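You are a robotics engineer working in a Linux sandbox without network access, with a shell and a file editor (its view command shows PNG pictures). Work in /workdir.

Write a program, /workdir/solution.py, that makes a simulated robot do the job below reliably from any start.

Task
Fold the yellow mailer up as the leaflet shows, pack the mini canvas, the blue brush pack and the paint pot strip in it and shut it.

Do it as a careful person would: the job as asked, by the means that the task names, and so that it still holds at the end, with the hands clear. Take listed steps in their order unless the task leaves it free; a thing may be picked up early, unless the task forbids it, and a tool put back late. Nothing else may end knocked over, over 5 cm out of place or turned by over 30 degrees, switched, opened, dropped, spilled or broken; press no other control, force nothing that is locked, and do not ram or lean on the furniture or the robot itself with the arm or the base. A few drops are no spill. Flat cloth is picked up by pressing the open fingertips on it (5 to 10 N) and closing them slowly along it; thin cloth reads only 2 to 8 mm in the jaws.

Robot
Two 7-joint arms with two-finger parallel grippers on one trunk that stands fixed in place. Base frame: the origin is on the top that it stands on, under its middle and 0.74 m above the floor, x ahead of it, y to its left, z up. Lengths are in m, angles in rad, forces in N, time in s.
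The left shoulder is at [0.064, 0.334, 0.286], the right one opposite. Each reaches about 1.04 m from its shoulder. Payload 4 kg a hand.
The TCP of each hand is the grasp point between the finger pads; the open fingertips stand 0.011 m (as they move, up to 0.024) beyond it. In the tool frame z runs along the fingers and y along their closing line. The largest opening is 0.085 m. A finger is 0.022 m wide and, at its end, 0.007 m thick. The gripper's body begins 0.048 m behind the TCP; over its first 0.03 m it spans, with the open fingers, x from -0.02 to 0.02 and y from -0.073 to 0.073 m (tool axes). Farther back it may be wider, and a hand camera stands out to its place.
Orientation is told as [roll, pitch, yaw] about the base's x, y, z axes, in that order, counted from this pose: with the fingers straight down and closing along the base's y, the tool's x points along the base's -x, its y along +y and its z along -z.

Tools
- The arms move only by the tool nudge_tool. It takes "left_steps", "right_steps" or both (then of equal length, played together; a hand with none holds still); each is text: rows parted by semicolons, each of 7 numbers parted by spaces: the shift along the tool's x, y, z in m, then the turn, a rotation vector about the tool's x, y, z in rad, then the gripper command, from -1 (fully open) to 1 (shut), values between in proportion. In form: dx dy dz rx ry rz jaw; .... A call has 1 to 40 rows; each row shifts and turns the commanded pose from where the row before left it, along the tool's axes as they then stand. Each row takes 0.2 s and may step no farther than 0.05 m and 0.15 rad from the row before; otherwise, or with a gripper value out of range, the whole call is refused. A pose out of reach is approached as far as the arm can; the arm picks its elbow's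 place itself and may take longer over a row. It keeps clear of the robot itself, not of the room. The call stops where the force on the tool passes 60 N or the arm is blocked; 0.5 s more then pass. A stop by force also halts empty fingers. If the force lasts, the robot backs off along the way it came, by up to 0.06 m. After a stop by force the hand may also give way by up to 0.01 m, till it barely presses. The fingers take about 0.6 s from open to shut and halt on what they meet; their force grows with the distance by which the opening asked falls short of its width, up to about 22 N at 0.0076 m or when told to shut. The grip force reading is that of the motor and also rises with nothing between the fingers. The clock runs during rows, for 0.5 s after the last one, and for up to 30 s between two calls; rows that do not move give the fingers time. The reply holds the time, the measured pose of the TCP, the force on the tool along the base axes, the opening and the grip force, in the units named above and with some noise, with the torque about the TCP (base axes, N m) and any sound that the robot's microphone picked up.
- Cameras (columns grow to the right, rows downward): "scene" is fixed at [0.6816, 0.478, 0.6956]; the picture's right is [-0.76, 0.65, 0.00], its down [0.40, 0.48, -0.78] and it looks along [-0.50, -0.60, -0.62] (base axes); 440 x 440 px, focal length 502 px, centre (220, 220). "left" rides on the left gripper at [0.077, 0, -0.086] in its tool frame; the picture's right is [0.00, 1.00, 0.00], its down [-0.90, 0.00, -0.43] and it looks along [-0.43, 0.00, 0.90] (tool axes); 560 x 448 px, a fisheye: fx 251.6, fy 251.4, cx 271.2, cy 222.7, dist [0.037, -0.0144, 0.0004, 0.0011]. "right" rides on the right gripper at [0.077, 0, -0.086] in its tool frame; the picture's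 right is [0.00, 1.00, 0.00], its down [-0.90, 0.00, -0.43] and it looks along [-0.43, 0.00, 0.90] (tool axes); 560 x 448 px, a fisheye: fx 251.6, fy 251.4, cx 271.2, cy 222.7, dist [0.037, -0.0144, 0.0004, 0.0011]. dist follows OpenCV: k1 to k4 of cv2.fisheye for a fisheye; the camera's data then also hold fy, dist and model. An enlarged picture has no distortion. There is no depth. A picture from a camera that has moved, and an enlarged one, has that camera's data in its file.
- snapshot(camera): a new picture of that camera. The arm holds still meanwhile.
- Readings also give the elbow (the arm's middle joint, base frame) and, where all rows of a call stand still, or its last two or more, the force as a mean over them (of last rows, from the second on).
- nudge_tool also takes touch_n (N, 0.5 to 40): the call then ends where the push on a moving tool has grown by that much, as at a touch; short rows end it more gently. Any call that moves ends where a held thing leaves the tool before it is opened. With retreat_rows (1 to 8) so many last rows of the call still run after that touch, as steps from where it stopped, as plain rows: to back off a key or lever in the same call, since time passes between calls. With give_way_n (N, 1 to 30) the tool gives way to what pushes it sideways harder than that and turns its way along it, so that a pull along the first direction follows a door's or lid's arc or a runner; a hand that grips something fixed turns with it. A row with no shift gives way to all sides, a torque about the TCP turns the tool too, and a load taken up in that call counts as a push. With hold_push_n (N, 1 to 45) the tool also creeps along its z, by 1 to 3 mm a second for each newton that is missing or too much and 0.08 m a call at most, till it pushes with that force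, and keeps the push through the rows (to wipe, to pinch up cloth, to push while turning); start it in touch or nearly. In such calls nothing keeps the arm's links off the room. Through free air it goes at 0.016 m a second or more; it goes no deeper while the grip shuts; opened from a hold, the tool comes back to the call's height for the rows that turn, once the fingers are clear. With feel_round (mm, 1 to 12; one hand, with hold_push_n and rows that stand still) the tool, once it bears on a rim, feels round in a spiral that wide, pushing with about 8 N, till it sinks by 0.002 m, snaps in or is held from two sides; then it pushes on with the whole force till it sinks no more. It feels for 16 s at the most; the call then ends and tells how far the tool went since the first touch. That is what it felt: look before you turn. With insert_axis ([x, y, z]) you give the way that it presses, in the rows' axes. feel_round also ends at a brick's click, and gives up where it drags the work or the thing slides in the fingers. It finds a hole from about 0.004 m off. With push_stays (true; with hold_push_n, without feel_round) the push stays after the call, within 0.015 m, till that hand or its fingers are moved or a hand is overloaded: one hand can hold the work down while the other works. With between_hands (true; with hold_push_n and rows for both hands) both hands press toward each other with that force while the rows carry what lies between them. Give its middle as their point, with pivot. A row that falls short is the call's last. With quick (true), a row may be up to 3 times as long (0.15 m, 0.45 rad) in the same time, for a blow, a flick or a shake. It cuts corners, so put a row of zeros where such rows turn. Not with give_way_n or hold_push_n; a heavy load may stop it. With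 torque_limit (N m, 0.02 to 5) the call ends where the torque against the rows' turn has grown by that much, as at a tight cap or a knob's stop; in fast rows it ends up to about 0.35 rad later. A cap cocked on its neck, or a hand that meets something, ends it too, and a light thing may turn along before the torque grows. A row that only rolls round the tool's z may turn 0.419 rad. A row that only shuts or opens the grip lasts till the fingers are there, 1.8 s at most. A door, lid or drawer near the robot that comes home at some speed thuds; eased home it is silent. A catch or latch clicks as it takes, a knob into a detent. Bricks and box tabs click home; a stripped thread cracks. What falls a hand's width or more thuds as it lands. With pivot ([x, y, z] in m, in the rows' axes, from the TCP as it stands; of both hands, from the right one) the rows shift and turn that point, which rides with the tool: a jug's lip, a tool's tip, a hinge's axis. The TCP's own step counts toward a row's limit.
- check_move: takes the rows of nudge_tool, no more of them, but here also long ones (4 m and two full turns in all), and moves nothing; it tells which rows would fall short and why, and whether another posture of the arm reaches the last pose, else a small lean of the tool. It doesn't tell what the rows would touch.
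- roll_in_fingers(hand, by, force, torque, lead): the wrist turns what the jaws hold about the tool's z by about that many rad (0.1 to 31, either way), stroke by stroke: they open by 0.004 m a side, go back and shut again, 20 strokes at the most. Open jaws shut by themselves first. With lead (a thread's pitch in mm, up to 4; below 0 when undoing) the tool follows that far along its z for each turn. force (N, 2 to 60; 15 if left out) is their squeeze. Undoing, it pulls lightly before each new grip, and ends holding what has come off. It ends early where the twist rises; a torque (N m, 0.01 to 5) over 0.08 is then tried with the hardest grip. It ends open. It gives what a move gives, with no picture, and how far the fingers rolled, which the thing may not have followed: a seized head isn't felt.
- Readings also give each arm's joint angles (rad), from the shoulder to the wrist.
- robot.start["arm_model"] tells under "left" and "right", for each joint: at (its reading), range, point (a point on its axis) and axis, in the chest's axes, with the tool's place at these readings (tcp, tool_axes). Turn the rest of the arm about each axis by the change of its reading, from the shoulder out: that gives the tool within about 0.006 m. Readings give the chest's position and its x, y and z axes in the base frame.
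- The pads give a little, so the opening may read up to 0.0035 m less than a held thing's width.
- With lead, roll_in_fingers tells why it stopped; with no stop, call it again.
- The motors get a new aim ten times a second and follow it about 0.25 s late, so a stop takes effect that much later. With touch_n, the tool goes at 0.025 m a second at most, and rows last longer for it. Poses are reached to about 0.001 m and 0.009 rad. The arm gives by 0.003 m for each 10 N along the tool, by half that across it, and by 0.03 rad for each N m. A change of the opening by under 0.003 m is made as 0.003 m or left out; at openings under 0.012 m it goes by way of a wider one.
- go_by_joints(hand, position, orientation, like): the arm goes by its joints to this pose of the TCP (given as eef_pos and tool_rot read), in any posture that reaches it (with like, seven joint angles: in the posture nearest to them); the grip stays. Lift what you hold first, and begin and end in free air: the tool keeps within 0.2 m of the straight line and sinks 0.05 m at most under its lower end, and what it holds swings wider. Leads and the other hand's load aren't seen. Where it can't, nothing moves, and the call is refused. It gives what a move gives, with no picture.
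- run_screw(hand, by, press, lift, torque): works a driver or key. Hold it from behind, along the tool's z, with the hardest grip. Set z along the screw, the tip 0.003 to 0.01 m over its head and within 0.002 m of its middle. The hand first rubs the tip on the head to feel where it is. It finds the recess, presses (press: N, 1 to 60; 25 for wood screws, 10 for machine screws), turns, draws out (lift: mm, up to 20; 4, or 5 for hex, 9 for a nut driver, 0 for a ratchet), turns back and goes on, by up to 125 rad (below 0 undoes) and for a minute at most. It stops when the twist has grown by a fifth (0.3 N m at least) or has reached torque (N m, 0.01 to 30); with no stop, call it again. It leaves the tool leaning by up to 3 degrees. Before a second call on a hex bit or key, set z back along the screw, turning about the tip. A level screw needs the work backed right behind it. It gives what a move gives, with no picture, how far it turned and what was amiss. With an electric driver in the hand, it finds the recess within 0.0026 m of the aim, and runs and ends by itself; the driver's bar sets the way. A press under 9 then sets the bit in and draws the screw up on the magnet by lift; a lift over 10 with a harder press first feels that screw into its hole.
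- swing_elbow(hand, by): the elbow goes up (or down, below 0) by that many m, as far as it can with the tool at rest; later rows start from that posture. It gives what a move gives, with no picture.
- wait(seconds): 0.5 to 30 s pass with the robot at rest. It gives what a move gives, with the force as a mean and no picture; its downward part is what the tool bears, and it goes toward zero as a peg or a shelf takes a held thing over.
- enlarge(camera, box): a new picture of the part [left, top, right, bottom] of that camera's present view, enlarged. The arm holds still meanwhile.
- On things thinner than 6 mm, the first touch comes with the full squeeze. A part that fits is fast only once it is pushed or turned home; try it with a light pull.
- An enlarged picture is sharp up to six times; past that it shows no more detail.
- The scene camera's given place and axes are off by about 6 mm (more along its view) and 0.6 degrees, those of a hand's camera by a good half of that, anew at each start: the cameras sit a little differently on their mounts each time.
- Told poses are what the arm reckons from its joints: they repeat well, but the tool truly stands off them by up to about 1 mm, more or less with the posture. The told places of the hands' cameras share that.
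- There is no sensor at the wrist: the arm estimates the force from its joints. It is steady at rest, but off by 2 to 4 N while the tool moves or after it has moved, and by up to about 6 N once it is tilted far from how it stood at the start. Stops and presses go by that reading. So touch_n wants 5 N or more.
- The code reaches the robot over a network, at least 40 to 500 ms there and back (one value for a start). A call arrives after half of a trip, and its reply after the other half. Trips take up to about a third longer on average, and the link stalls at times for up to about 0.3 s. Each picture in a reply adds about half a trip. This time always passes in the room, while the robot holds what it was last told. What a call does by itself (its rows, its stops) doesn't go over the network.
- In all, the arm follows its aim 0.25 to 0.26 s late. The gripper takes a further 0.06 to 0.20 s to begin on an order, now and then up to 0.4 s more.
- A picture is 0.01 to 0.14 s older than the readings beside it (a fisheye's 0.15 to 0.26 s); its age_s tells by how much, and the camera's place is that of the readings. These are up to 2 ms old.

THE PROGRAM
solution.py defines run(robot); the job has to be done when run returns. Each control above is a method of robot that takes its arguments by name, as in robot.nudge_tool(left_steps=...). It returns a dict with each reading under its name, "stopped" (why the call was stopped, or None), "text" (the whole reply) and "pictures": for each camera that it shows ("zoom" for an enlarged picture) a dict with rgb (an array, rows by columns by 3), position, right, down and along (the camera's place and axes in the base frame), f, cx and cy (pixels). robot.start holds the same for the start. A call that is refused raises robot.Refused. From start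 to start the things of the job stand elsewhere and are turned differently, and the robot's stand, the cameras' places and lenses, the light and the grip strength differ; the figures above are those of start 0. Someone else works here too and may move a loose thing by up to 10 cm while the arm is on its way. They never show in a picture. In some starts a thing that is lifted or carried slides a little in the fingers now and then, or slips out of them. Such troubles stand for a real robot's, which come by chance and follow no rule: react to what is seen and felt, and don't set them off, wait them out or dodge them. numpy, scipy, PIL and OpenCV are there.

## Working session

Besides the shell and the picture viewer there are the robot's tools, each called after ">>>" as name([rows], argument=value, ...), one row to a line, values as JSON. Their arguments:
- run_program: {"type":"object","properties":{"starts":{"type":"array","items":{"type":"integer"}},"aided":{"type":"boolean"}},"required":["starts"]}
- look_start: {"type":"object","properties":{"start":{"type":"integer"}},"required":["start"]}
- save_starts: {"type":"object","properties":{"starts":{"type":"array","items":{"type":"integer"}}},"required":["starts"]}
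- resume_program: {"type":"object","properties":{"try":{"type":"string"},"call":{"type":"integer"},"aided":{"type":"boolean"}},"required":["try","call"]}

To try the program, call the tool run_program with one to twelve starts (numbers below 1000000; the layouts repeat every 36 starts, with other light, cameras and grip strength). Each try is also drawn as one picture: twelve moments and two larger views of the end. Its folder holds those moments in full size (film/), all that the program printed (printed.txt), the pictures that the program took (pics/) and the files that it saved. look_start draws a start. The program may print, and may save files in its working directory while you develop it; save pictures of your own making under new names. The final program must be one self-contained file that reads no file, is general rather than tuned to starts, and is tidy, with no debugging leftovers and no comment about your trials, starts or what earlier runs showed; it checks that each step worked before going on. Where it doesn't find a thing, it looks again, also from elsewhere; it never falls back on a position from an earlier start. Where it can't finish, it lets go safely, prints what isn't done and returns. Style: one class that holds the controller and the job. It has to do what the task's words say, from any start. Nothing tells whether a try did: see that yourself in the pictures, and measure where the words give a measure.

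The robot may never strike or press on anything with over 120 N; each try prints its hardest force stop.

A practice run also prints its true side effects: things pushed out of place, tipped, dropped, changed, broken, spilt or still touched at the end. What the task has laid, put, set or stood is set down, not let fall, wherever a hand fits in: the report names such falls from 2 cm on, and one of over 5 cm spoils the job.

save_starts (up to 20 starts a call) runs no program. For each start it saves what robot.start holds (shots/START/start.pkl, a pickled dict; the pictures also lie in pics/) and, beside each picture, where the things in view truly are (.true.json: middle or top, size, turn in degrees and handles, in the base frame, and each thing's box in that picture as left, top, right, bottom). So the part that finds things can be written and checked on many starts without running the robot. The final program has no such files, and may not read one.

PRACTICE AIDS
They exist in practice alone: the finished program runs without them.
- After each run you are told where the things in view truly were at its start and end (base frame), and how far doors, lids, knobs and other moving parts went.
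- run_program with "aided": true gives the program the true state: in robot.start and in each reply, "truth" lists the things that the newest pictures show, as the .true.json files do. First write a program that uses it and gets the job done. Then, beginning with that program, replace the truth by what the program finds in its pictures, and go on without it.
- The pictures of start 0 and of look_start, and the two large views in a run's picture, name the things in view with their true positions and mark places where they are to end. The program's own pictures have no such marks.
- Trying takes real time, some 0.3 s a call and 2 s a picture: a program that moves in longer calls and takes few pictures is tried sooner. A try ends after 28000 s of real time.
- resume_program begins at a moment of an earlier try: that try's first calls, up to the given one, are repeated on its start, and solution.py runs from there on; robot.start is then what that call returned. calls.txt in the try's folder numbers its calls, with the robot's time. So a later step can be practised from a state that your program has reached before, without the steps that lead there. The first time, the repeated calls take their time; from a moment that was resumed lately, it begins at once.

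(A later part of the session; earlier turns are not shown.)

```bash
cd /workdir; sed -n 1,480p dev/job.py
```

```text
"""Folds the yellow mailer, packs the three art things in it and shuts it.

The mailer's frame has its origin under the middle of the floor, y toward the lid and x along the front wall.
A pose is (TCP position, tool axes, opening); a place on the table is (x, y, yaw).
"""
import contextlib
import itertools
import re

import cv2
import numpy as np
from scipy.optimize import least_squares
from scipy.spatial import cKDTree
from scipy.spatial.transform import Rotation

DEG = np.pi / 180
EX, EY, EZ = np.eye(3)
OPEN = 0.085
UPPER_ARM = 0.42
FOREARM = 0.315
WRIST = 0.31
REACH = 0.72
FINGER = 0.011
HALF = 0.0015
LOW = 0.07
HIGH = 0.32
GIVE = 0.0005
CELL = 0.005
HANDY = 3.3
HAND = {1: 'left', -1: 'right'}
SIDE = {'left': 1, 'right': -1}
SHOULDER = {'left': np.array([0.064, 0.334, 0.286]), 'right': np.array([0.064, -0.334, 0.286])}
RECTANGLE = np.array([[1, 1], [-1, 1], [-1, -1], [1, -1]])
PILLARS = np.array([[0, 0], [0.062, 0.334], [0.062, -0.334]])
LID_CREASE = np.array([0, 0.0653, 0.0764])
ITEMS = {'mini canvas': (0.080, 0.054, 0.016),
         'blue brush pack': (0.140, 0.034, 0.016),
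         'paint pot strip': (0.143, 0.027, 0.018)}
TABLE_RGB = np.array([102, 118, 132])
TABLE_HUE = (-0.25, 0.02)
CARD_HUE = (1.37, 0.52)
# Where the left hand looks over the table from, mirrored for the right one: x, y and the yaw in degrees.
STATIONS = [(0.35, 0.52, 0), (0.36, 0.17, 0), (0.30, -0.04, -90), (0.27, -0.04, -160)]
# The table, the card and the brush pack as grounds for an item: colour, and how many mm of it show round the item.
GROUNDS = [((80, 92, 106), 9), ((140, 105, 35), 9), ((40, 55, 85), 1)]
# The way of the fingertip that rolls a side wall: x and z in mm, the hand's lean in degrees, the opening in mm.
ROLL = [(190, 90, 45, 83), (158, 120, 45, 83), (124, 132, 45, 83), (88, 134, 45, 83), (64, 127, 45, 83),
        (50, 115, 45, 83), (38, 93, 32, 82), (36.5, 66, 15, 73), (44, 46.5, 0, 62), (53.4, 34, 0, 52.6),
        (61.5, 27, 0, 44.5), (68, 25, 0, 38), (75, 24, 0, 31), (82, 24, 0, 24), (89, 25, 0, 17), (95, 26, 0, 10),
        (105, 27, 0, 0)]
# Balls that fill the hand: x and y from the fingertips' middle, height over them, radius.
HULL = np.array([(0, 0.05, 0.055, 0.024), (0, -0.05, 0.055, 0.024), (0, 0.05, 0.09, 0.026), (0, -0.05, 0.09, 0.026),
                 (0.077, 0, 0.105, 0.032), (0.07, 0, 0.16, 0.04), (-0.035, 0, 0.12, 0.032), (0, 0, 0.15, 0.048),
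                 (0, 0, 0.22, 0.048), (0, 0, 0.29, 0.052)])


# ---- geometry ----

def turn(vector):
    return Rotation.from_rotvec(vector).as_matrix()


def wrap(angle):
    return (angle + np.pi) % (2 * np.pi) - np.pi


def first(row):
    return row[0]


def unit(vector):
    return np.asarray(vector, float) / np.linalg.norm(vector)


def tilted(a, b, degrees):
    """The direction a, swung by so many degrees toward b."""
    return np.asarray(a) * np.cos(degrees * DEG) + np.asarray(b) * np.sin(degrees * DEG)


def tool_axes(along, camera):
    z = unit(along)
    x = unit(camera - z * (z @ camera))
    return np.column_stack([x, np.cross(z, x), z])


def tip_reach(width):
    """How far the fingertips stand beyond the TCP at this opening."""
    return np.sqrt(0.0575 ** 2 - (width / 2 - 0.0057) ** 2) - 0.033


def placed(place, points):
    """Points of a thing's own frame in the base frame."""
    return np.asarray(points) @ turn(EZ * place[2]).T + [place[0], place[1], 0]


def moved(pose, old, new):
    """The pose carried along with a thing that goes from one place to another."""
    return placed([*new[:2], new[2] - old[2]], pose[0] - [*old[:2], 0]), turn(EZ * (new[2] - old[2])) @ pose[1], pose[2]


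def raised(pose, height):
    return (np.array([*pose[0][:2], max(height, pose[0][2])]), *pose[1:])


def above(pose, gap):
    return (pose[0] + EZ * gap, *pose[1:])


def grid(centre, half, step):
    x, y = (np.arange(-(h // step), h // step + 1) * step for h in np.broadcast_to(half, 2))
    return np.stack(np.meshgrid(centre[0] + x, centre[1] + y, indexing='ij'), -1)


def lifted(cells, height):
    return np.concatenate([cells, np.full((*cells.shape[:-1], 1), height)], -1)


def blank():
    """The mailer's panels, each with its parent, a point of its crease, the crease's axis and points of its rim."""
    def whole(half):
        return half + [(-x, y) for x, y in half[::-1]]

    front = [(0, -127.5), (8, -130.5), (11, -138.5), (99.8, -138.5), (99.8, -64)]
    ear = [(99.8, 67), (159.4, 67), (159.4, 120.5), (133, 134.5), (99.8, 137)]
    inner = [(185.1, -61.5), (258, -58), (260, -34), (258, -15), (258, 15), (260, 34), (258, 58), (185.1, 61.5)]
    wing = [(92, 143), (112, 147), (130, 159), (144.5, 175), (158, 195), (158, 234), (92, 257)]
    panels = {
        'floor': (None, (0, 0), (0, 0), whole([(103.4, -64), (103.4, 64)])),
        'front': ('floor', (0, -64), (0, -1), whole(front)),
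        'back': ('floor', (0, 64), (0, 1), whole([(99.8, 64), (99.8, 138.9)])),
        'lid': ('back', (0, 138.9), (0, 1), whole([(92, 138.9), (92, 263.6)])),
        'tuck': ('lid', (0, 263.6), (0, 1), whole([(87.4, 263.6), (87.4, 312), (81.5, 326.5), (67, 332)]))}
    for side in HAND:
        for name, parent, crease, rim in (
                ('front ear', 'front', 99.8, [(x, -y) for x, y in ear]),
                ('back ear', 'back', 99.8, ear),
                ('outer', 'floor', 103.4, [(103.4, -65.5), (178.3, -65.5), (178.3, 65.5), (103.4, 65.5)]),
                ('top', ('outer', side), 178.3, [(178.3, -65.5), (185.1, -65.5), (185.1, 65.5), (178.3, 65.5)]),
                ('inner', ('top', side), 185.1, inner),
                ('wing', 'lid', 92, wing)):
            panels[name, side] = (parent, (side * crease, 0), (side, 0), [(side * x, y) for x, y in rim])
    for name, (parent, crease, out, corners) in panels.items():
        corners = lifted(np.array(corners) / 1000, 0)
        rim = np.vstack([np.linspace(a, b, int(np.linalg.norm(b - a) / 0.007) + 2)
                         for a, b in zip(corners, np.roll(corners, -1, 0)) if np.any(a != b)])
        panels[name] = (parent, np.array([*crease, 0]) / 1000, np.cross([*out, 0], EZ), rim)
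    return panels


PANELS = blank()


def rims(place, angles, eye=EZ):
    """The rim of each panel, on the face that is turned to the eye."""
    frames, result = {None: (turn(EZ * place[2]), np.array([*place[:2], HALF]))}, []
    folds = turn([panel[2] * angles[name] * DEG for name, panel in PANELS.items()])
    for fold, (name, (parent, crease, _, rim)) in zip(folds, PANELS.items()):
        axes, origin = frames[parent]
        axes, origin = frames[name] = axes @ fold, origin + axes @ (crease - fold @ crease)
        result.append(origin + (rim + EZ * np.copysign(HALF, (eye - origin) @ axes[:, 2])) @ axes.T)
    return result


def spots(place, angles, shares):
    """Points spread over the panels, at these shares of the way from their middles to their rims."""
    return np.vstack([rim.mean(0) + share * (rim[::5] - rim.mean(0))
                      for rim in rims(place, angles) for share in shares])


# ---- pictures ----

def project(picture, points, mount):
    """Where these points show in the picture; mount is the camera's shift and turn from its told pose."""
    axes = np.column_stack([picture['right'], picture['down'], picture['along']])
    seen = ((points - picture['position']) @ axes - mount[:3]) @ turn(mount[3:])
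    off = np.hypot(seen[..., 0], seen[..., 1]) + 1e-9
    angle = np.arctan2(off, seen[..., 2])
    if 'dist' in picture:
        radius = angle * np.polyval([*picture['dist'][::-1], 1], np.minimum(angle, 1.4) ** 2)
    else:
        radius = np.tan(np.minimum(angle, 1.4))
    focal = [picture['f'], picture.get('fy', picture['f'])]
    return seen[..., :2] * (radius / off)[..., None] * focal + [picture['cx'] - 0.5, picture['cy'] - 0.5]


def sample(image, pixels):
    return cv2.remap(image, pixels.astype(np.float32), None, cv2.INTER_LINEAR)


def hues(rgb):
    """Warmth, green tint and brightness, on a scale on which the light only adds a constant."""
    return np.log(rgb + 4) @ np.float32([[1, -0.6, 0], [0, 1.2, 0.8], [-1, -0.6, 0]])


def white_balance(images):
    """The gains that give the table its usual colour; it is the hue that has the card's hue at the right distance."""
    rgb = np.vstack([cv2.resize(np.float32(image), (140, 112), interpolation=cv2.INTER_AREA) for image in images])
    rgb = rgb[rgb.max(2) > 0.4 * np.percentile(rgb, 90)]
    casts = grid((0, 0), (0.9, 0.25), 0.02).reshape(-1, 2)
    tree = cKDTree(hues(rgb)[:, :2] * [0.5, 1])
    table, card = (tree.query_ball_point((casts + hue) * [0.5, 1], radius, return_length=True)
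                   for hue, radius in ((TABLE_HUE, 0.03), (CARD_HUE, 0.05)))
    cast = casts[np.argmax(table * (card + 10) / (1 + np.sum((casts / [0.5, 0.15]) ** 2, 1)))]
    return np.float32(TABLE_RGB / np.median(rgb[tree.query_ball_point((cast + TABLE_HUE) * [0.5, 1], 0.04)], 0))


def classify(picture, gains):
    """Adds to a picture how yellow each pixel is, and which pixels show card, the blue table or something pale."""
    rgb = cv2.GaussianBlur(np.float32(picture['rgb']) * gains, (0, 0), 0.8)
    warmth, tint, _ = hues(rgb).transpose(2, 0, 1)
    card = (warmth > 0.6) & (tint > 0.27)
    plain = (abs(tint) < 0.12) & (rgb[..., 2] > 56)
    table = plain & (abs(warmth + 0.2) < 0.35)
    table &= warmth < np.percentile(np.r_[warmth[table], 0], 25) + 0.22
    pale = plain & ~table & (abs(warmth - 0.2) < 0.45) & (rgb[..., 1] > np.median(np.r_[rgb[table][:, 1], 100]))
    return dict(picture, colour=rgb, tone=rgb @ np.float32([0.5, 0.5, -1]),
                card=np.float32(card), table=np.float32(table), pale=np.float32(pale))


def outlines(picture, place, angles, mount):
    parts = rims(place, angles, picture['position'])
    return np.split(project(picture, np.vstack(parts), mount), np.cumsum([len(part) for part in parts[:-1]]))


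def filled(shape, polygons):
    mask = np.zeros(shape, np.uint8)
    for polygon in polygons:
        cv2.fillPoly(mask, [np.int32(np.round(polygon * 8))], 1, shift=3)
    return mask


def card_edges(picture, polygons, reach):
    """Seeks card against table across the expected silhouette: at which rim points, their normals, and the edge."""
    points = np.vstack(polygons)
    before, after = (np.vstack([np.roll(polygon, k, 0) for polygon in polygons]) - points for k in (1, -1))
    normals = (before - after)[:, ::-1] * [1, -1]
    normals /= np.linalg.norm(normals, axis=1, keepdims=True) + 1e-9
    across = points[:, None] + normals[:, None] * np.array([-6, -2.5, 2.5, 6])[:, None]
    covered = sample(filled(picture['tone'].shape, polygons), across).astype(int)
    outer = (abs(covered @ [1, 1, -1, -1]) == 2) & (np.sum(before * after, 1) < -1)
    normals *= (covered[:, 1] - covered[:, 2])[:, None]
    steps = np.arange(-reach - 3, reach + 4)
    lines = points[:, None] + normals[:, None] * steps[:, None]
    card, table = sample(picture['card'], lines), sample(cv2.dilate(picture['table'], np.ones((5, 5))), lines)
    drop = -np.gradient(sample(picture['tone'], lines), axis=1)
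    fits = (card[:, :-6] > 0.9) & (card[:, 6:] < 0.1) & (table[:, 6:] > 0.9)
    fits &= drop[:, 3:-3] >= np.maximum(drop[:, 2:-4], drop[:, 4:-2])
    score = fits * drop[:, 3:-3] / (1 + abs(steps[3:-3]) / reach)
    found = np.flatnonzero(outer & (score.max(1) > 4))
    best = score[found].argmax(1) + 3
    a, b, c = (drop[found, best + k] for k in (-1, 0, 1))
    offset = steps[best] + (c - a) / (2 * (2 * b - a - c) + 1e-6)
    return found, normals[found], points[found] + normals[found] * offset[:, None]


def pattern(name, x, y, base):
    """The colours of an item's top and of what it lies on at this height, at these places of its own frame (mm)."""
    ground, margin = GROUNDS[np.searchsorted([0.001, 0.03], base)]
    rgb = np.zeros((*x.shape, 3), np.float32) + np.float32(ground)
    length, width, _ = np.array(ITEMS[name]) * 500
    top = (abs(x) < length) & (abs(y) < width)
    if name == 'mini canvas':
        rgb[top] = 235, 230, 215
        rgb[np.hypot(abs(x) - 14, (y + 4) / 1.3) < 9] = 235, 205, 105
        rgb[np.hypot(np.minimum(abs(x - 2), abs(abs(x + 1) - 27)), (y - 12) / 1.6) < 4.5] = 115, 120, 85
    elif name == 'blue brush pack':
        rgb[top] = 50, 88, 145
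        rgb[(abs(x + 36) < 27) & (abs(y) < 10) | (abs(x - 32) < 31) & (abs(y) < 5)] = 115, 128, 160
    else:
        for k, colour in enumerate(((230, 205, 80), (92, 122, 178), (105, 145, 82), (225, 152, 148), (228, 228, 215))):
            rgb[np.hypot(x - 29 * (k - 2), y) < width] = colour
    return rgb, (abs(x) < length + margin) & (abs(y) < width + margin)


def match(name, view, cells, yaws, base):
    """The best likeness of an item in a view from above, and its place."""
    def soft(rgb):
        return hues(cv2.GaussianBlur(rgb, (0, 0), max(0.0025 / step, 0.85)))

    step, best = cells[1, 0, 0] - cells[0, 0, 0], (0, np.zeros(3))
    view, own = soft(view), grid((0, 0), ITEMS[name][0] / 2 + 0.012, step)
    for yaw in yaws:
        rgb, mask = pattern(name, *(own @ turn(EZ * yaw)[:2, :2] * 1000).transpose(2, 0, 1), base)
        score = cv2.matchTemplate(view, soft(rgb), cv2.TM_CCOEFF_NORMED, mask=np.float32(mask))
        score[~(abs(score) <= 1)] = 0
        row, column = np.unravel_index(score.argmax(), score.shape)
        if score[row, column] > best[0]:
            best = score[row, column], np.r_[cells[row + len(own) // 2, column + len(own) // 2], yaw]
    return best


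class Packer:
    def __init__(self, robot):
        self.robot = robot
        self.state = robot.start
        self.aim = {hand: self.pose(hand) for hand in SIDE}
        self.anchors = {}
        self.clicks = 0
        self.mounts = dict.fromkeys(('left', 'right', 'scene'), np.zeros(6))
        self.gains = dict.fromkeys(self.mounts, 1)
        self.place = np.array([0.25, 0.0, 0.0])
        self.angles = dict.fromkeys(PANELS, 0.0)
        self.slack = {}
        self.items = {}
        self.missed = []
        self.cells = grid((0.27, 0), (0.45, 0.95), CELL)
        self.free = self.tall = self.zone = np.zeros(self.cells.shape[:2], bool)
        self.stands = np.zeros((0, 2))
        self.wall = 0.56
        self.edge = self.sites = self.dock = None
        self.stack = 0.0

    # ---- arms ----

    def call(self, name, **arguments):
        reply = getattr(self.robot, name)(**arguments)
        if 'left_eef_pos' in reply:
            self.state = reply
        self.clicks += sum(line.count('click') for line in reply['text'].splitlines() if line.startswith('heard'))
        return reply

    def pose(self, hand):
        axes = Rotation.from_euler('xyz', self.state[hand + '_tool_rot']).as_matrix() @ np.diag([-1., 1, -1])
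        return np.array(self.state[hand + '_eef_pos']), axes, min(self.state[hand + '_gripper_width'], OPEN)

    def resync(self, hand):
        self.aim[hand] = self.pose(hand)[:2] + self.aim[hand][2:]

    @staticmethod
    def divide(start, way, step):
        """The way in pieces that are short enough for one row each."""
        poses = [start]
        for q, to, width in way:
            p, axes, _ = poses[-1]
            spin = Rotation.from_matrix(axes.T @ to).as_rotvec()
            n = max(1, int(np.ceil(max(np.linalg.norm(q - p) / step, np.linalg.norm(spin) / 0.14))))
            poses += [(p + (q - p) * k / n, axes @ turn(spin * k / n), width) for k in range(1, n + 1)]
        return poses[1:]

    @staticmethod
    def rows(poses):
        return ';'.join('%.6f %.6f %.6f %.6f %.6f %.6f %.3f' % (
            *(axes.T @ (q - p)), *Rotation.from_matrix(axes.T @ to).as_rotvec(), 1 - 2 * width / OPEN)
            for (p, axes, _), (q, to, width) in zip(poses, poses[1:]))

    def move(self, hand, way, step=0.045, **options):
        """Takes the hand through these poses, or with touch_n up to a touch; tells whether it touched."""
        self.anchors.pop(hand, None)
        way = self.divide(self.aim[hand], way, step)
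        while way:
            part, way = way[:40], way[40:]
            reply = self.call('nudge_tool', **{hand + '_steps': self.rows([self.aim[hand]] + part)}, **options)
            self.aim[hand], stop = part[-1], reply['stopped']
            if not stop and 'out of reach' not in reply['text']:
                continue
            self.resync(hand)
            if not stop:
                if np.linalg.norm(self.aim[hand][0] - part[-1][0]) > 0.008:
                    raise RuntimeError('the %s hand fell short' % hand)
                way = self.divide(self.aim[hand], way, 0.045)
            elif 'left the tool' in stop:
                row = re.search(r'row (\d+)', stop)
                way = self.divide(self.aim[hand], part[int(row.group(1)) - 1 if row else -1:] + way, 0.045)
            elif 'touch_n' in options:
                return True
            else:
                raise RuntimeError('the %s hand was %s' % (hand, stop))
        return False

    def shift(self, hand, by, **options):
        p, axes, width = self.aim[hand]
        return self.move(hand, [(p + by, axes, width)], **options)

    def grip(self, hand, width):
        self.move(hand, [(*self.aim[hand][:2], width)])

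    @staticmethod
    def polar(hand, pose):
        """The wrist's distance and bearing from the shoulder, the height, the yaw from that bearing, the lean."""
        p, axes, _ = pose
        wrist = p - WRIST * axes[:, 2] - SHOULDER[hand]
        bearing = np.arctan2(wrist[1], wrist[0])
        lean = np.cross(-EZ, axes[:, 2])
        lean *= np.arccos(np.clip(-axes[2, 2], -1, 1)) / (np.linalg.norm(lean) + 1e-12)
        x = turn(-lean) @ axes[:, 0]
        return np.array([np.hypot(*wrist[:2]), bearing, p[2], wrap(np.arctan2(x[1], x[0]) - bearing), *lean[:2]])

    def swing(self, hand, start, end, bulge=0.0, inward=0.0, twist=0.0):
        """A way that takes the wrist round its shoulder and never turns it through its stop.

        It keeps off the wall and the other shoulder, and does not come down beside a thing that stands on the table.
        Midway the wrist is farther out by `bulge`, and the hand leans inward and is twisted by the other two.
        """
        a, b = self.polar(hand, start), self.polar(hand, end)
        wound = -SIDE[hand] * sum(self.state[hand + '_joint angles'][4::2])
        a[3] = wound + wrap(a[3] - wound)
        n = int(max(abs(bulge) / 0.015, inward / 0.02, *np.abs(b - a) / [0.04, 0.08, 0.04, 0.12, 0.12, 0.12])) + 1
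        way = []
        for share in np.arange(1, n) / n:
            radius, bearing, height, yaw, *lean = a + share * (b - a)
            hump, flat = np.minimum(1, np.sin(share * np.pi) * np.array([1, 1.6]))
            radius = np.clip(radius + bulge * hump, min(radius, 0.28), max(radius, 0.66))
            axes = turn([*lean, 0]) @ tool_axes(-EZ, tilted(EX, EY, (yaw + twist * flat + bearing) / DEG))
            axes = turn(inward * flat * tilted(EY, -EX, bearing / DEG)) @ axes
            p = SHOULDER[hand] + radius * tilted(EX, EY, bearing / DEG) + WRIST * axes[:, 2]
            away = (p - SHOULDER[HAND[-SIDE[hand]]]) * [1, 1, 0]
            p += unit(away) * max(0, 0.16 - np.linalg.norm(away))
            p[0] = min(p[0], 0.5, self.wall - 0.145)
            room = np.linalg.norm(self.stands - p[:2], axis=1).min(initial=1)
            p[2] = np.clip(HIGH + 0.1 - room, height, max(a[2], b[2])) + 0.03 * inward * flat
            way.append((p, axes, end[2]))
        return self.divide(start, way + [end], 0.045)

    def rise(self, hand, height):
        """Takes the hand straight up to this height, or as high as the arm reaches there."""
        p, axes, _ = self.aim[hand]
        wrist = p - WRIST * axes[:, 2] - SHOULDER[hand]
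        height = min(height, p[2] - wrist[2] + np.sqrt(max(0, REACH ** 2 - wrist[:2] @ wrist[:2])))
        if self.pose(hand)[0][2] < height - 0.003:
            self.move(hand, [raised(self.aim[hand], height)])
        self.resync(hand)

    def descent(self, hand, pose, over):
        """The way across at the height `over` and down to the pose, slowly at the end."""
        way = self.swing(hand, self.aim[hand], raised(pose, over))
        if pose[0][2] < over:
            way += [raised(pose, min(pose[0][2] + gap, over)) for gap in (0.03, 0.02, 0.01, 0)]
        return way

    def travel(self, hand, pose, over):
        self.rise(hand, over)
        self.move(hand, self.descent(hand, pose, over))

    def reaches(self, hand, way):
        way = self.divide(self.aim[hand], way, 0.046)
        way = [self.aim[hand]] + way[::-(len(way) // 40 + 1)][::-1]
        return 'every row is in reach' in self.call('check_move', **{hand + '_steps': self.rows(way)})['text']

    def raise_elbow(self, hand):
        """Brings the elbow back over the line from the shoulder to the wrist where it has drifted off."""
        bearing = self.polar(hand, self.aim[hand])[1]
        if abs((self.state[hand + '_elbow'] - SHOULDER[hand]) @ tilted(EY, -EX, bearing / DEG)) > 0.06:
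            self.call('swing_elbow', hand=hand, by=0.3)

    def unwind(self, hand):
        """Gives the arm its plain posture again where the upper arm is twisted or the wrist flipped; for free air."""
        self.raise_elbow(hand)
        joints = self.state[hand + '_joint angles']
        if abs(joints[2]) > 0.4 or joints[5] < 0:
            _, bearing, _, yaw, *_ = self.polar(hand, self.aim[hand])
            with contextlib.suppress(self.robot.Refused):
                self.call('go_by_joints', hand=hand, position=self.state[hand + '_eef_pos'],
                          orientation=self.state[hand + '_tool_rot'],
                          like=[-SIDE[hand] * bearing, 0.2, 0, 1.55, 0, 1.4, -SIDE[hand] * yaw])
            self.resync(hand)

    def hover(self, hand, x, y, height=HIGH, yaw=0):
        """Brings the open hand upright over this point, its camera on the side given by yaw."""
        pose = np.array([x, y, height]), tool_axes(-EZ, tilted(EX, EY, yaw)), OPEN
        if np.linalg.norm(self.aim[hand][0] - pose[0]) + np.linalg.norm(self.aim[hand][1] - pose[1]) > 0.03:
            self.rise(hand, height)
            flipped = self.state[hand + '_joint angles'][5] < 0
            if flipped and not self.reaches(hand, self.descent(hand, pose, height)):
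                self.unwind(hand)
            self.travel(hand, pose, height)
            self.unwind(hand)

    def park(self, hand):
        self.hover(hand, 0.35, SIDE[hand] * 0.52)

    def withdraw(self, hand):
        """Takes the hand up and aside, to where its camera still sees the mailer."""
        self.hover(hand, 0.38, self.place[1] + SIDE[hand] * 0.3)

    def both(self, action):
        """Does this with both hands, first with the one that is farther over on the other's side."""
        for hand in sorted(SIDE, key=lambda hand: SIDE[hand] * self.aim[hand][0][1]):
            action(hand)

    def press(self, hand, force):
```

```bash
cd /workdir; sed -n 480,960p dev/job.py
```

```text
    def press(self, hand, force):
        """Presses straight down and keeps pressing till the hand is moved again."""
        self.call('nudge_tool', **{hand + '_steps': self.rows([self.aim[hand]] * 9)},
                  hold_push_n=force, push_stays=True, insert_axis=list(-self.aim[hand][1][2]))
        p, axes, width = self.aim[hand]
        self.aim[hand] = np.r_[p[:2], self.pose(hand)[0][2] - force * GIVE], axes, width

    def at(self, tips, along, camera, width=0.0):
        """The pose with the middle of the fingertips at this point; all in the mailer's frame."""
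        axes = turn(EZ * self.place[2]) @ tool_axes(along, np.asarray(camera, float))
        return placed(self.place, tips) - tip_reach(width) * axes[:, 2], axes, width

    def approach(self, hand, pose, over=0.20):
        """Goes above a pose on the mailer, looks again and comes down to it."""
        before = self.place
        self.travel(hand, raised(pose, over), over)
        self.raise_elbow(hand)
        self.locate()
        self.travel(hand, moved(pose, before, self.place), over)

    # ---- seeing the mailer ----

    def snapshot(self, camera):
        if camera != 'scene':
            return self.classified(self.call('snapshot', camera=camera)['pictures'][camera], camera)
        whole = self.robot.start['pictures']['scene']
        pixels = project(whole, spots(self.place, self.angles, [1.8]), self.mounts[camera])
        corners = np.clip([pixels.min(0) - 10, pixels.max(0) + 10], 0, whole['rgb'].shape[1::-1])
        reply = self.call('enlarge', camera=camera, box=[int(value) for value in corners.flat])
        return self.classified(reply['pictures']['zoom'], camera)

    def classified(self, picture, camera):
        return classify(dict(picture, camera=camera), self.gains[camera])

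    def balanced(self, pictures):
        """Sets the colours of these pictures right, and of all later ones from the same cameras."""
        for camera in {picture['camera'] for picture in pictures}:
            self.gains[camera] = white_balance([picture['rgb'] for picture in pictures if picture['camera'] == camera])
        return [self.classified(picture, picture['camera']) for picture in pictures]

    def shown(self, pictures, layer, points):
        return np.array([sample(picture[layer], project(picture, points, self.mounts[picture['camera']]))
                         for picture in pictures])

    def search(self, pictures, half, yaws):
        """Puts the model where it covers the most card and the least table."""
        for step in (0.03, 0.01):
            own, centres = spots(np.zeros(3), self.angles, [0.8]), grid(self.place, half, step).reshape(-1, 2)
            scores = []
            for yaw in self.place[2] + yaws:
                points = placed([0, 0, yaw], own) + lifted(centres, 0)[:, None]
                card, table = (self.shown(pictures, layer, points) for layer in ('card', 'table'))
                scores.append((card - table).sum((0, 2)))
            k, centre = np.unravel_index(np.argmax(scores), np.shape(scores))
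            self.place = np.r_[centres[centre], wrap(self.place[2] + yaws[k])]
            half, yaws = 0.035, np.arange(-9, 10, 3) * DEG

    def fit(self, pictures, cameras=()):
        """Moves the model, and these cameras, till its silhouette lies on the edges in the pictures."""
        scale = np.r_[0.03, 0.03, 0.15, list(self.slack.values()), np.tile([0.004] * 3 + [0.007] * 3, len(cameras))]

        def model(change):
            shift, folds, mounts = np.split(change * scale, [3, 3 + len(self.slack)])
            angles = {name: self.angles[name] + by for name, by in zip(self.slack, folds)}
            mounts = {name: self.mounts[name] + by for name, by in zip(cameras, mounts.reshape(-1, 6))}
            return self.place + shift, {**self.angles, **angles}, {**self.mounts, **mounts}

        def polygons(change):
            place, angles, mounts = model(change)
            return [outlines(picture, place, angles, mounts[picture['camera']]) for picture in pictures]

        def residuals(change):
            miss = np.concatenate([np.sum((np.vstack(shape)[found] - edge) * normals, 1)
                                   for shape, (found, normals, edge) in zip(polygons(change), edges)])
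            return np.r_[miss / np.sqrt(1 + (4 * miss / reach) ** 2) / 2, change]

        change = np.zeros(len(scale))
        for reach in (40, 32, 16, 8, 4) if cameras else (16, 8, 4):
            edges = [card_edges(picture, shape, reach) for picture, shape in zip(pictures, polygons(change))]
            change = least_squares(residuals, change, max_nfev=6, x_scale='jac').x
        self.place, self.angles, self.mounts = model(change)
        return sum(len(found) for found, _, _ in edges)

    def mismatch(self, pictures, angles):
        """How many pixels show card outside the model's silhouette or table inside it."""
        total = 0
        for picture in pictures:
            polygons = outlines(picture, self.place, angles, self.mounts[picture['camera']])
            total += np.where(filled(picture['tone'].shape, polygons), picture['table'], picture['card']).sum()
        return total

    def locate(self, loose=True):
        """Fits the model to new pictures of all cameras; a loose mailer that is not there is sought round about."""
        for wide in (False, True):
            pictures = [self.snapshot(camera) for camera in self.mounts]
            points = spots(self.place, self.angles, [0.8])[None]
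            table, card = (self.shown(pictures, layer, points).sum() for layer in ('table', 'card'))
            if wide or loose and table > 0.15 * card:
                self.search(pictures, 0.3 if wide else 0.13, np.arange(-48, 49, 12) * DEG)
            if self.fit(pictures) >= 25 or not loose:
                return pictures
        raise RuntimeError('the mailer is not in sight')

    def expect(self, angles, slack=5):
        self.angles = {**self.angles, **angles}
        self.slack.update(dict.fromkeys(angles, slack))

    def measure(self, name, expected):
        """The angle at which this panel is seen; the expected one where the pictures allow it."""
        self.expect({name: expected})
        pictures = self.locate(loose=False)
        trials = np.r_[self.angles[name], np.arange(0, 121, 10)]
        costs = np.array([self.mismatch(pictures, {**self.angles, name: angle}) for angle in trials])
        if costs[0] > costs.min() + np.clip(0.08 * np.ptp(costs), 100, 300):
            self.expect({name: trials[costs.argmin()]})
            self.fit(pictures)
        return self.angles[name]

    # ---- seeing the table and the items ----

    def find(self, name, picture, centre, half, base=0.0):
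        """How surely and where an item is seen within `half` of the centre, lying at this height; 1 is sure enough."""
        def seek(cells, yaws):
            points = lifted(cv2.resize(cells, None, fx=2, fy=2), base + ITEMS[name][2])
            view = self.shown([picture], 'colour', points)[0]
            if faint:
                card, table = (self.shown([picture], layer, points)[0] > 0 for layer in ('card', 'table'))
                view[card] = np.median(view[table], 0) if table.any() else 0
            return match(name, cv2.resize(view, cells.shape[1::-1], interpolation=cv2.INTER_AREA), cells, yaws, base)

        faint = name == 'blue brush pack' and not base  # blue on blue, which card in the view would outshine
        likeness, place = seek(grid(centre, np.add(half, 0.085), CELL), np.arange(0, 360, 10) * DEG)
        if likeness < 0.4:
            return 0, place
        likeness, place = seek(grid(place, ITEMS[name][0] / 2 + 0.022, 0.0015), place[2] + np.arange(-9, 10, 1.5) * DEG)
        return likeness / (0.58 if faint else 0.7), place

    def views(self, stations):
        pictures = []
        for side, hand in HAND.items():
            for x, y, yaw in stations:
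                self.hover(hand, x, side * y, yaw=side * yaw)
                pictures.append(self.snapshot(hand))
            self.park(hand)
        return pictures

    def find_item(self, name, pictures):
        """Looks for an item on the table or the flat card: round its last place if it has one, else everywhere."""
        def region(picture):
            return (self.items[name], 0.12) if name in self.items else ((0.25, picture['position'][1]), 0.35)

        sure, place = max((self.find(name, picture, *region(picture), base)
                           for picture in pictures for base in (0, 2 * HALF)), key=first)
        if sure > 1:
            self.items[name] = place

    def pixels(self, points):
        return ((points[:, :2] - self.cells[0, 0]) / CELL)[:, ::-1]

    def footprint(self, polygons, margin=0.0):
        mask = filled(self.free.shape, [self.pixels(polygon) for polygon in polygons])
        return cv2.distanceTransform(1 - mask, cv2.DIST_L2, 5) * CELL <= margin

    @staticmethod
    def corners(name, place):
        return placed(place, lifted(RECTANGLE * ITEMS[name][:2] / 2, 0))

    def map_table(self, pictures):
        """Notes where the table is bare, where tall things stand on it, where it ends and whether a wall is there."""
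        points = lifted(self.cells, 0)
        table, card, pale = (self.shown(pictures, layer, points).max(0) > 0.5 for layer in ('table', 'card', 'pale'))
        things = rims(self.place, self.angles) + [self.corners(*item) for item in self.items.items()]
        covered = self.footprint(things, 0.025)
        self.free = cv2.morphologyEx(np.uint8(table | covered), cv2.MORPH_CLOSE, np.ones((3, 3))) > 0
        middle, floor = abs(self.cells[0, :, 1]) < 0.4, ~(table | card | pale | covered)
        ahead = (self.cells[:, 0, 0] > 0.3) & (table[:, middle].sum(1) <= floor[:, middle].sum(1) + 3)
        self.edge = self.cells[np.argmax(ahead) if ahead.any() else -1, 0, 0] - CELL / 2
        self.free &= self.cells[..., 0] < self.edge
        other = (card | pale) & ~self.free & ~table & ~covered
        self.tall = cv2.morphologyEx(np.uint8(other), cv2.MORPH_OPEN, np.ones((9, 9))) > 0
        self.stands = self.cells[self.tall & (self.cells[..., 0] > 0.2) & (self.cells[..., 0] < self.edge - 0.03)]
        behind = abs(self.cells[:, 0, 0] - self.edge - 0.015) < 0.01
        self.wall = self.edge + 0.007 if self.tall[behind][:, middle].mean() > 0.4 else np.inf

    def survey(self):
        """Finds the flat mailer, sets the cameras right by its outline, finds the items and maps the table."""
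        for hand in SIDE:
            self.rise(hand, HIGH)
        self.both(self.park)
        for aside in (0, 0.08):
            pictures = self.balanced(self.views([(x, y + aside, yaw) for x, y, yaw in STATIONS]))
            self.search(pictures[1::2], (0.2, 0.45), np.arange(0, 360, 12) * DEG)
            if self.fit(pictures + self.balanced([self.snapshot('scene')]), list(self.mounts)) >= 300:
                self.account(pictures[:2] + pictures[4:6])
                return self.map_table(pictures)
            self.mounts = dict.fromkeys(self.mounts, np.zeros(6))
        raise RuntimeError('the flat mailer was not found')

    # ---- folding ----

    def hold_down(self, hand, force, *where):
        self.approach(hand, self.at(*where))
        self.press(hand, force)
        self.anchors[hand] = force, *where

    def hold_floor(self, hand, x, y, camera, width=OPEN, force=20):
        self.hold_down(hand, force, [x, y, 0.008], -EZ, camera, width)

    def pinch(self, hand, pose):
        """Shuts the jaws at this pose; tells whether there is card between them."""
        self.move(hand, [pose] * 4)
        return self.pose(hand)[2] > 0.0015

    def crease(self, hand, name, action, least, expected=90):
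        """Works a crease till it is seen to have taken; the other hand takes hold anew if it has lost its push."""
        for _ in range(4):
            for holder, hold in list(self.anchors.items()):
                if self.state[holder + '_contact_force'][2] < 7:
                    self.resync(holder)
                    self.hold_down(holder, *hold)
            try:
                action()
                guess = expected
            except RuntimeError as trouble:
                print('Trying the fold again: %s.' % trouble)
                guess = self.angles[name]
                self.grip(hand, max(self.aim[hand][2], 0.02))
            self.rise(hand, 0.20)
            if self.measure(name, guess) >= least:
                return
        raise RuntimeError('the fold %s does not stay' % (name,))

    def flap_pose(self, hinge, out, length, angle, lean, sway=0, overlap=None, preload=None):
        """The shut fingers against a flap that has risen by this angle from the table."""
        if overlap is None:
            overlap = np.interp(angle, [25, 70], [0.003, 0.012])
        if preload is None:
            preload = np.interp(angle, [10, 60], [0.004, 0])
        flap, along, face = tilted(out, EZ, angle), tilted(-EZ, -out, lean), tilted(-out, EZ, lean)
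        edge = hinge + flap * length + HALF * tilted(-EZ, out, angle)
        tips = edge + overlap * (along if angle + lean < 90 else -flap) + (preload - FINGER) * face
        return self.at(tips + EZ * 0.007 * abs(np.sin(sway * DEG)), tilted(along, EY, sway), -face)

    def lift_edge(self, hand, hinge, out, length, start, sway=0, extra=0.0):
        """Feels for the edge of a flap, pushes a fingertip against it and raises it by friction.

        The push goes deeper by `extra` where the arm is stretched out and gives more.
        """
        self.approach(hand, self.flap_pose(hinge, out, length, start, 0, sway, -0.008, -0.008))
        self.move(hand, [self.flap_pose(hinge, out, length, start, 0, sway, preload=-0.008),
                         self.flap_pose(hinge, out, length, start, 0, sway)], step=0.004)
        nominal = self.flap_pose(hinge, out, length, start, 0, sway, preload=0)
        felt = (self.pose(hand)[0] - nominal[0]) @ turn(EZ * self.place[2]) @ out
        hinge = hinge + out * (np.clip(felt, -0.004, 0.002) - extra)
        self.move(hand, [self.flap_pose(hinge, out, length, a, 0, sway) for a in (start, 10, 20, 30, 40) if a >= start],
                  step=0.007)

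    def overbend(self, hand, arc, seconds):
        self.move(hand, arc)
        self.call('wait', seconds=seconds)
        self.move(hand, arc[-2::-1][:7])

    def fold_front_wall(self):
        hinge, length, start = np.array([-0.022, -0.064, HALF]), 0.0745, self.angles['front']
        self.lift_edge('right', hinge, -EY, length, start, extra=0.0035)
        self.overbend('right', [self.flap_pose(hinge, -EY, length, a, np.interp(a, [50, 90, 140], [0, 12, 35]))
                                for a in (*range(50, 141, 10), 153) if a > start], 8)
        self.expect({('front ear', side): -12 for side in HAND})

    def fold_front_ear(self, side):
        """Takes the ear between the jaws from above and turns it about its crease."""
        hand, start = HAND[side], self.angles['front ear', side]

        def on_ear(angle, width):
            lean = 90 - self.angles['front']
            up, ear = tilted(EZ, -EY, lean), tilted(side * EX, tilted(EY, EZ, lean), angle)
            return self.at([side * 0.0998, -0.064, HALF] + 0.046 * up + 0.044 * ear, -up, -ear, width)

        self.approach(hand, on_ear(start, 0.05))
        if not self.pinch(hand, on_ear(start, 0)):
            raise RuntimeError('the ear is not in the jaws')
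        self.move(hand, [on_ear(start, 0.0045)] * 3)
        self.overbend(hand, [on_ear(a, 0.0045) for a in (*range(10, 151, 10), 158) if a > start], 5)
        self.move(hand, [on_ear(90, 0.025)] * 2)

    def fold_back_ear(self, side, hand, sway):
        hinge, length, start = np.array([side * 0.0998, 0.095, HALF]), 0.0591, self.angles['back ear', side]
        self.lift_edge(hand, hinge, side * EX, length, start, sway)
        self.overbend(hand, [self.flap_pose(hinge, side * EX, length, a, np.interp(a, [50, 110], [0, 30]), sway)
                             for a in range(50, 161, 10) if a > start], 1)
        self.move(hand, [self.flap_pose(hinge, side * EX, length, 75, 10, sway)])

    def bend_side(self, side):
        """Bends the side's free edge till it stays up, gets under it and carries the side round the outer crease."""
        hand, out, hinge = HAND[side], side * EX, np.array([side * 0.182, 0, HALF])

        def under(angle, radius=0.118):
            lean = np.interp(angle, [4, 25, 70], [25, 30, 45])
            corner = 0.1034 * out + radius * tilted(out, EZ, angle)
            return self.at(corner + FINGER * tilted(out, -EZ, lean), tilted(-EZ, -out, lean), out)

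        self.lift_edge(hand, hinge, out, 0.076, 0)
        self.move(hand, [self.flap_pose(hinge, out, 0.076, a, 0, 0, 0.005, 0.002) for a in (50, 60)], step=0.007)
        self.move(hand, [self.at(0.279 * out + z * EZ, -EZ, out) for z in (0.05, 0.007)], step=0.025)
        arc = [under(angle) for angle in np.linspace(25, 102, 12)]
        self.move(hand, [under(4, 0.141), under(16, 0.131)] + arc, step=0.014)
        self.call('wait', seconds=2)
        self.move(hand, arc[-2::-1] + [under(25, 0.135)])
        self.expect({('top', side): 2, ('inner', side): 21}, 8)

    def raise_back_wall(self):
        """Pulls the wall up by the corner of its ear, which turns in the pinch, and keeps hold of it."""
        def on_ear(angle, width=0.0):
            along = tilted(-EZ, EY, angle / 6)
            corner = [0.0998, 0.064, HALF] + turn(EX * angle * DEG) @ [0, 0.052, 0.052]
            return self.at(corner + 0.006 * along, along, -EY, width)

        def pull(start, end, lag, drag):
            """The mailer is dragged along a little and the wall lags behind; tells whether the wall stands."""
            self.move('left', [on_ear(angle) for angle in np.arange(end, start, -2)[::-1]])
            self.place = self.place + turn(EZ * self.place[2]) @ [0, -drag, -6 * drag]
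            self.expect({'back': end - lag}, 4)
            self.locate(loose=False)
            p, _, width = self.pose('left')
            return width > 0.0015 and p[2] < on_ear(84)[0][2] and self.angles['back'] > 80

        self.expect({'lid': 0, 'tuck': 0, ('wing', 1): 0, ('wing', -1): 0}, 2)
        for _ in range(3):
            start = self.angles['back']
            self.approach('left', on_ear(start, 0.04))
            pulls = (start, 72, 13, 0.0065), (72, 93, 6, 0), (85, 95, 7, 0)
            if self.pinch('left', on_ear(start)) and any(pull(*values) for values in pulls):
                return
            self.grip('left', 0.04)
            self.rise('left', 0.20)
            self.measure('back', start)
        raise RuntimeError('the back wall did not come up')

    def roll_side(self, side):
        """One fingertip takes the inner wall over the ears and down, while the other comes to back the outer wall."""
        hand, out = HAND[side], side * EX

        def jaws(x, z, lean, width):
            tips = x * out + z * EZ + width / 2 * tilted(out, -EZ, lean)
            return self.at(tips / 1000, tilted(-EZ, -out, lean), -EY, width / 1000)

        self.approach(hand, jaws(240, 88, 45, 83), 0.24)
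        self.move(hand, [jaws(*knot) for knot in ROLL], step=0.012)
        for width in (0, 0.016):
            self.grip(hand, width)

    def lock_side(self, side):
        """Rolls a side up; the jaws bring its tabs over their slots, the palm presses them in and stays there."""
        hand, before = HAND[side], self.clicks
        for _ in range(2):
            self.roll_side(side)
            self.move(hand, [self.at([side * 0.1, 0, 0.01], -EZ, -EY, 0.016)], step=0.008)
            self.press(hand, 18)
            for light in (7, 10, 5, 12, 7):
                shut, parted = (*self.aim[hand][:2], 0), (*self.aim[hand][:2], 0.016)
                if self.clicks < before + 2:
                    self.move(hand, [shut] * 9, hold_push_n=light)
                    self.move(hand, [shut] * 6 + [parted] * 6, hold_push_n=28)
                if self.clicks >= before + 2:
                    self.expect({('outer', side): 90, ('top', side): 92, ('inner', side): 88,
                                 ('front ear', side): 90, ('back ear', side): 90}, 0.5)
                    return self.press(hand, 28)
            self.grip(hand, 0.07)
        raise RuntimeError('the tabs of a side wall did not click home')

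    def slide(self, hand, tips, camera, goal, via=()):
        """Slides the mailer to the goal by a pinch on a panel that stands upright."""
        for _ in range(4):
            if np.linalg.norm((self.place - goal) * [1, 1, 0.15]) < 0.012:
                return
            self.approach(hand, self.at(tips, -EZ, camera, 0.04))
            if self.pinch(hand, self.at(tips, -EZ, camera)):
                start, pose = self.place, self.aim[hand]
                places = np.vstack([*via, np.linspace(via[-1] if len(via) else start, goal, 6)[1:]])
                self.move(hand, [moved(pose, start, place) for place in places], step=0.02)
                self.place, via = np.array(goal), ()
            self.move(hand, [(*self.aim[hand][:2], 0.04)] * 2)
            self.rise(hand, 0.20)
            self.locate()
        raise RuntimeError('the mailer could not be slid to its place')

    def bring(self, goal):
        """Slides the mailer to the goal by its front wall."""
        self.both(self.withdraw)
        self.locate()
        self.slide('right', [0, -0.0645, 0.04], -EX, goal)

    def fold_tray(self):
        walls, back, last = self.sites
        self.withdraw('right')
        self.hold_floor('left', 0.0, 0.042, turn(EZ * np.clip(np.pi / 2 - self.place[2], -0.25, 0.25)) @ EY)
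        self.crease('right', 'front', self.fold_front_wall, 78, 86)
        self.withdraw('right')
        self.bring(walls)
        for side in (-1, 1):
            hand = HAND[side]
            self.withdraw(hand)
            self.hold_floor(HAND[-side], -side * 0.035, 0.038, -EY)
            self.crease(hand, ('front ear', side), lambda: self.fold_front_ear(side), 75)
            if self.angles['back ear', side] < 75:
                self.crease(hand, ('back ear', side), lambda: self.fold_back_ear(side, hand, 18), 75)
            self.crease(hand, ('outer', side), lambda: self.bend_side(side), 25, 45)
        self.withdraw('left')
        if back[1] > walls[1] + 0.01:
            self.bring(back)
        self.hold_floor('right', -0.025, -0.008, -EY, 0.055, 28)
        self.raise_back_wall()
        self.rise('right', 0.24)
        self.shift('left', turn(EZ * self.place[2]) @ [0, 0.015, -0.002], step=0.004)
        self.place = np.r_[placed(self.place, [0, 0.01, 0])[:2], self.place[2]]
        self.lock_side(-1)
        self.grip('left', 0.03)
        self.rise('left', 0.24)
        if last[1] < back[1] - 0.01:
            self.slide('right', [-0.1, -0.005, 0.045], -EY, last)
            self.approach('right', self.at([-0.1, 0, 0.01], -EZ, -EY, 0.016))
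            self.press('right', 28)
        self.lock_side(1)
        self.expect({'front': 89.2, 'back': 89.2}, 0.5)

    # ---- shutting ----

    @staticmethod
    def on_tuck(lid, tuck, x, depth):
        """A point of the tuck flap and the flap's direction, at these angles of the two creases."""
        flap = tilted(EZ, -EY, lid + tuck)
        return LID_CREASE + x * EX + 0.1247 * tilted(EZ, -EY, lid) + depth * flap, flap

    def tuck_pinch(self, side, lid, tuck, width=0.0):
        tips, flap = self.on_tuck(lid, tuck, side * 0.025, 0.035)
        return self.at(tips, -flap, side * EX, width)

    def hold_tuck(self, side, angles=(-1, 0)):
        self.approach(HAND[side], self.tuck_pinch(side, *angles, 0.06), HIGH)
        if not self.pinch(HAND[side], self.tuck_pinch(side, *angles)):
            raise RuntimeError('the lid is not in the jaws')

    def fold_wing(self, side):
        """One finger sweeps the wing round, then the jaws squeeze it against the lid."""
        hand, out = HAND[side], side * EX

        def jaws(x, y, width):
            along = tilted(-out, -EZ, np.interp(x, [0.055, 0.095, 0.135], [25, 35, 50]))
            return self.at(x * out + (0.0665 + y + width / 2) * EY + 0.145 * EZ, along, EZ, width)

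        self.approach(hand, jaws(0.135, 0.022, 0.02), 0.215)
        angles = np.arange(0, 136, 15)
        behind = np.interp(angles, [0, 90, 135], [0.008, 0.003, -0.008]) - 0.043 * np.sin(angles * DEG)
        widths = np.interp(angles, [0, 60], [0.02, 0.07])
        beside = 0.094 + 0.043 * np.cos(angles * DEG)
        self.move(hand, [jaws(*values) for values in zip(beside, behind, widths)], step=0.012)
        self.move(hand, [jaws(0.055, 0.0015 - w + gap, w)
                         for w, gap in ((0.06, 0.023), (0.045, 0.014), (0.028, 0.005), (0.018, 0), (0.011, 0))])
        self.call('wait', seconds=3)
        self.move(hand, [jaws(0.055, -0.025, 0.04), jaws(0.055, -0.05, 0.07), jaws(0.055, -0.074, OPEN),
                         jaws(0.135, -0.074, OPEN)], step=0.02)

    def hold_rim(self):
        """Sets both fingertips on the outer edge of a side wall, clear of the lid's way."""
        self.hold_down('left', 16, [0.1085, -0.01, 0.083], tilted(-EZ, -EX, 30), EX, 0.06)

    def crease_tuck(self):
        """Bends the lid back and the tuck flap forward at once; takes hold of the flap again if it has let go."""
        if self.aim['right'][2] > 0:
            self.hold_tuck(-1, (self.angles['lid'], self.angles['tuck']))
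        path = [self.tuck_pinch(-1, *angles) for angles in np.linspace((-1, 0), (-58, 112), 11)]
        self.move('right', path[1:])
        self.call('wait', seconds=2)
        self.move('right', path[9:4:-1])
        self.grip('right', 0.04)
        self.shift('right', -0.06 * self.aim['right'][1][:, 2])
        self.expect({'lid': -29, 'tuck': 57}, 8)

    def on_corner(self, lid, tuck, gap=0.0):
        """The jaws astride the lid's front edge: one fingertip on the tuck flap, the other on the lid."""
        width, lean = 0.055, 15
```

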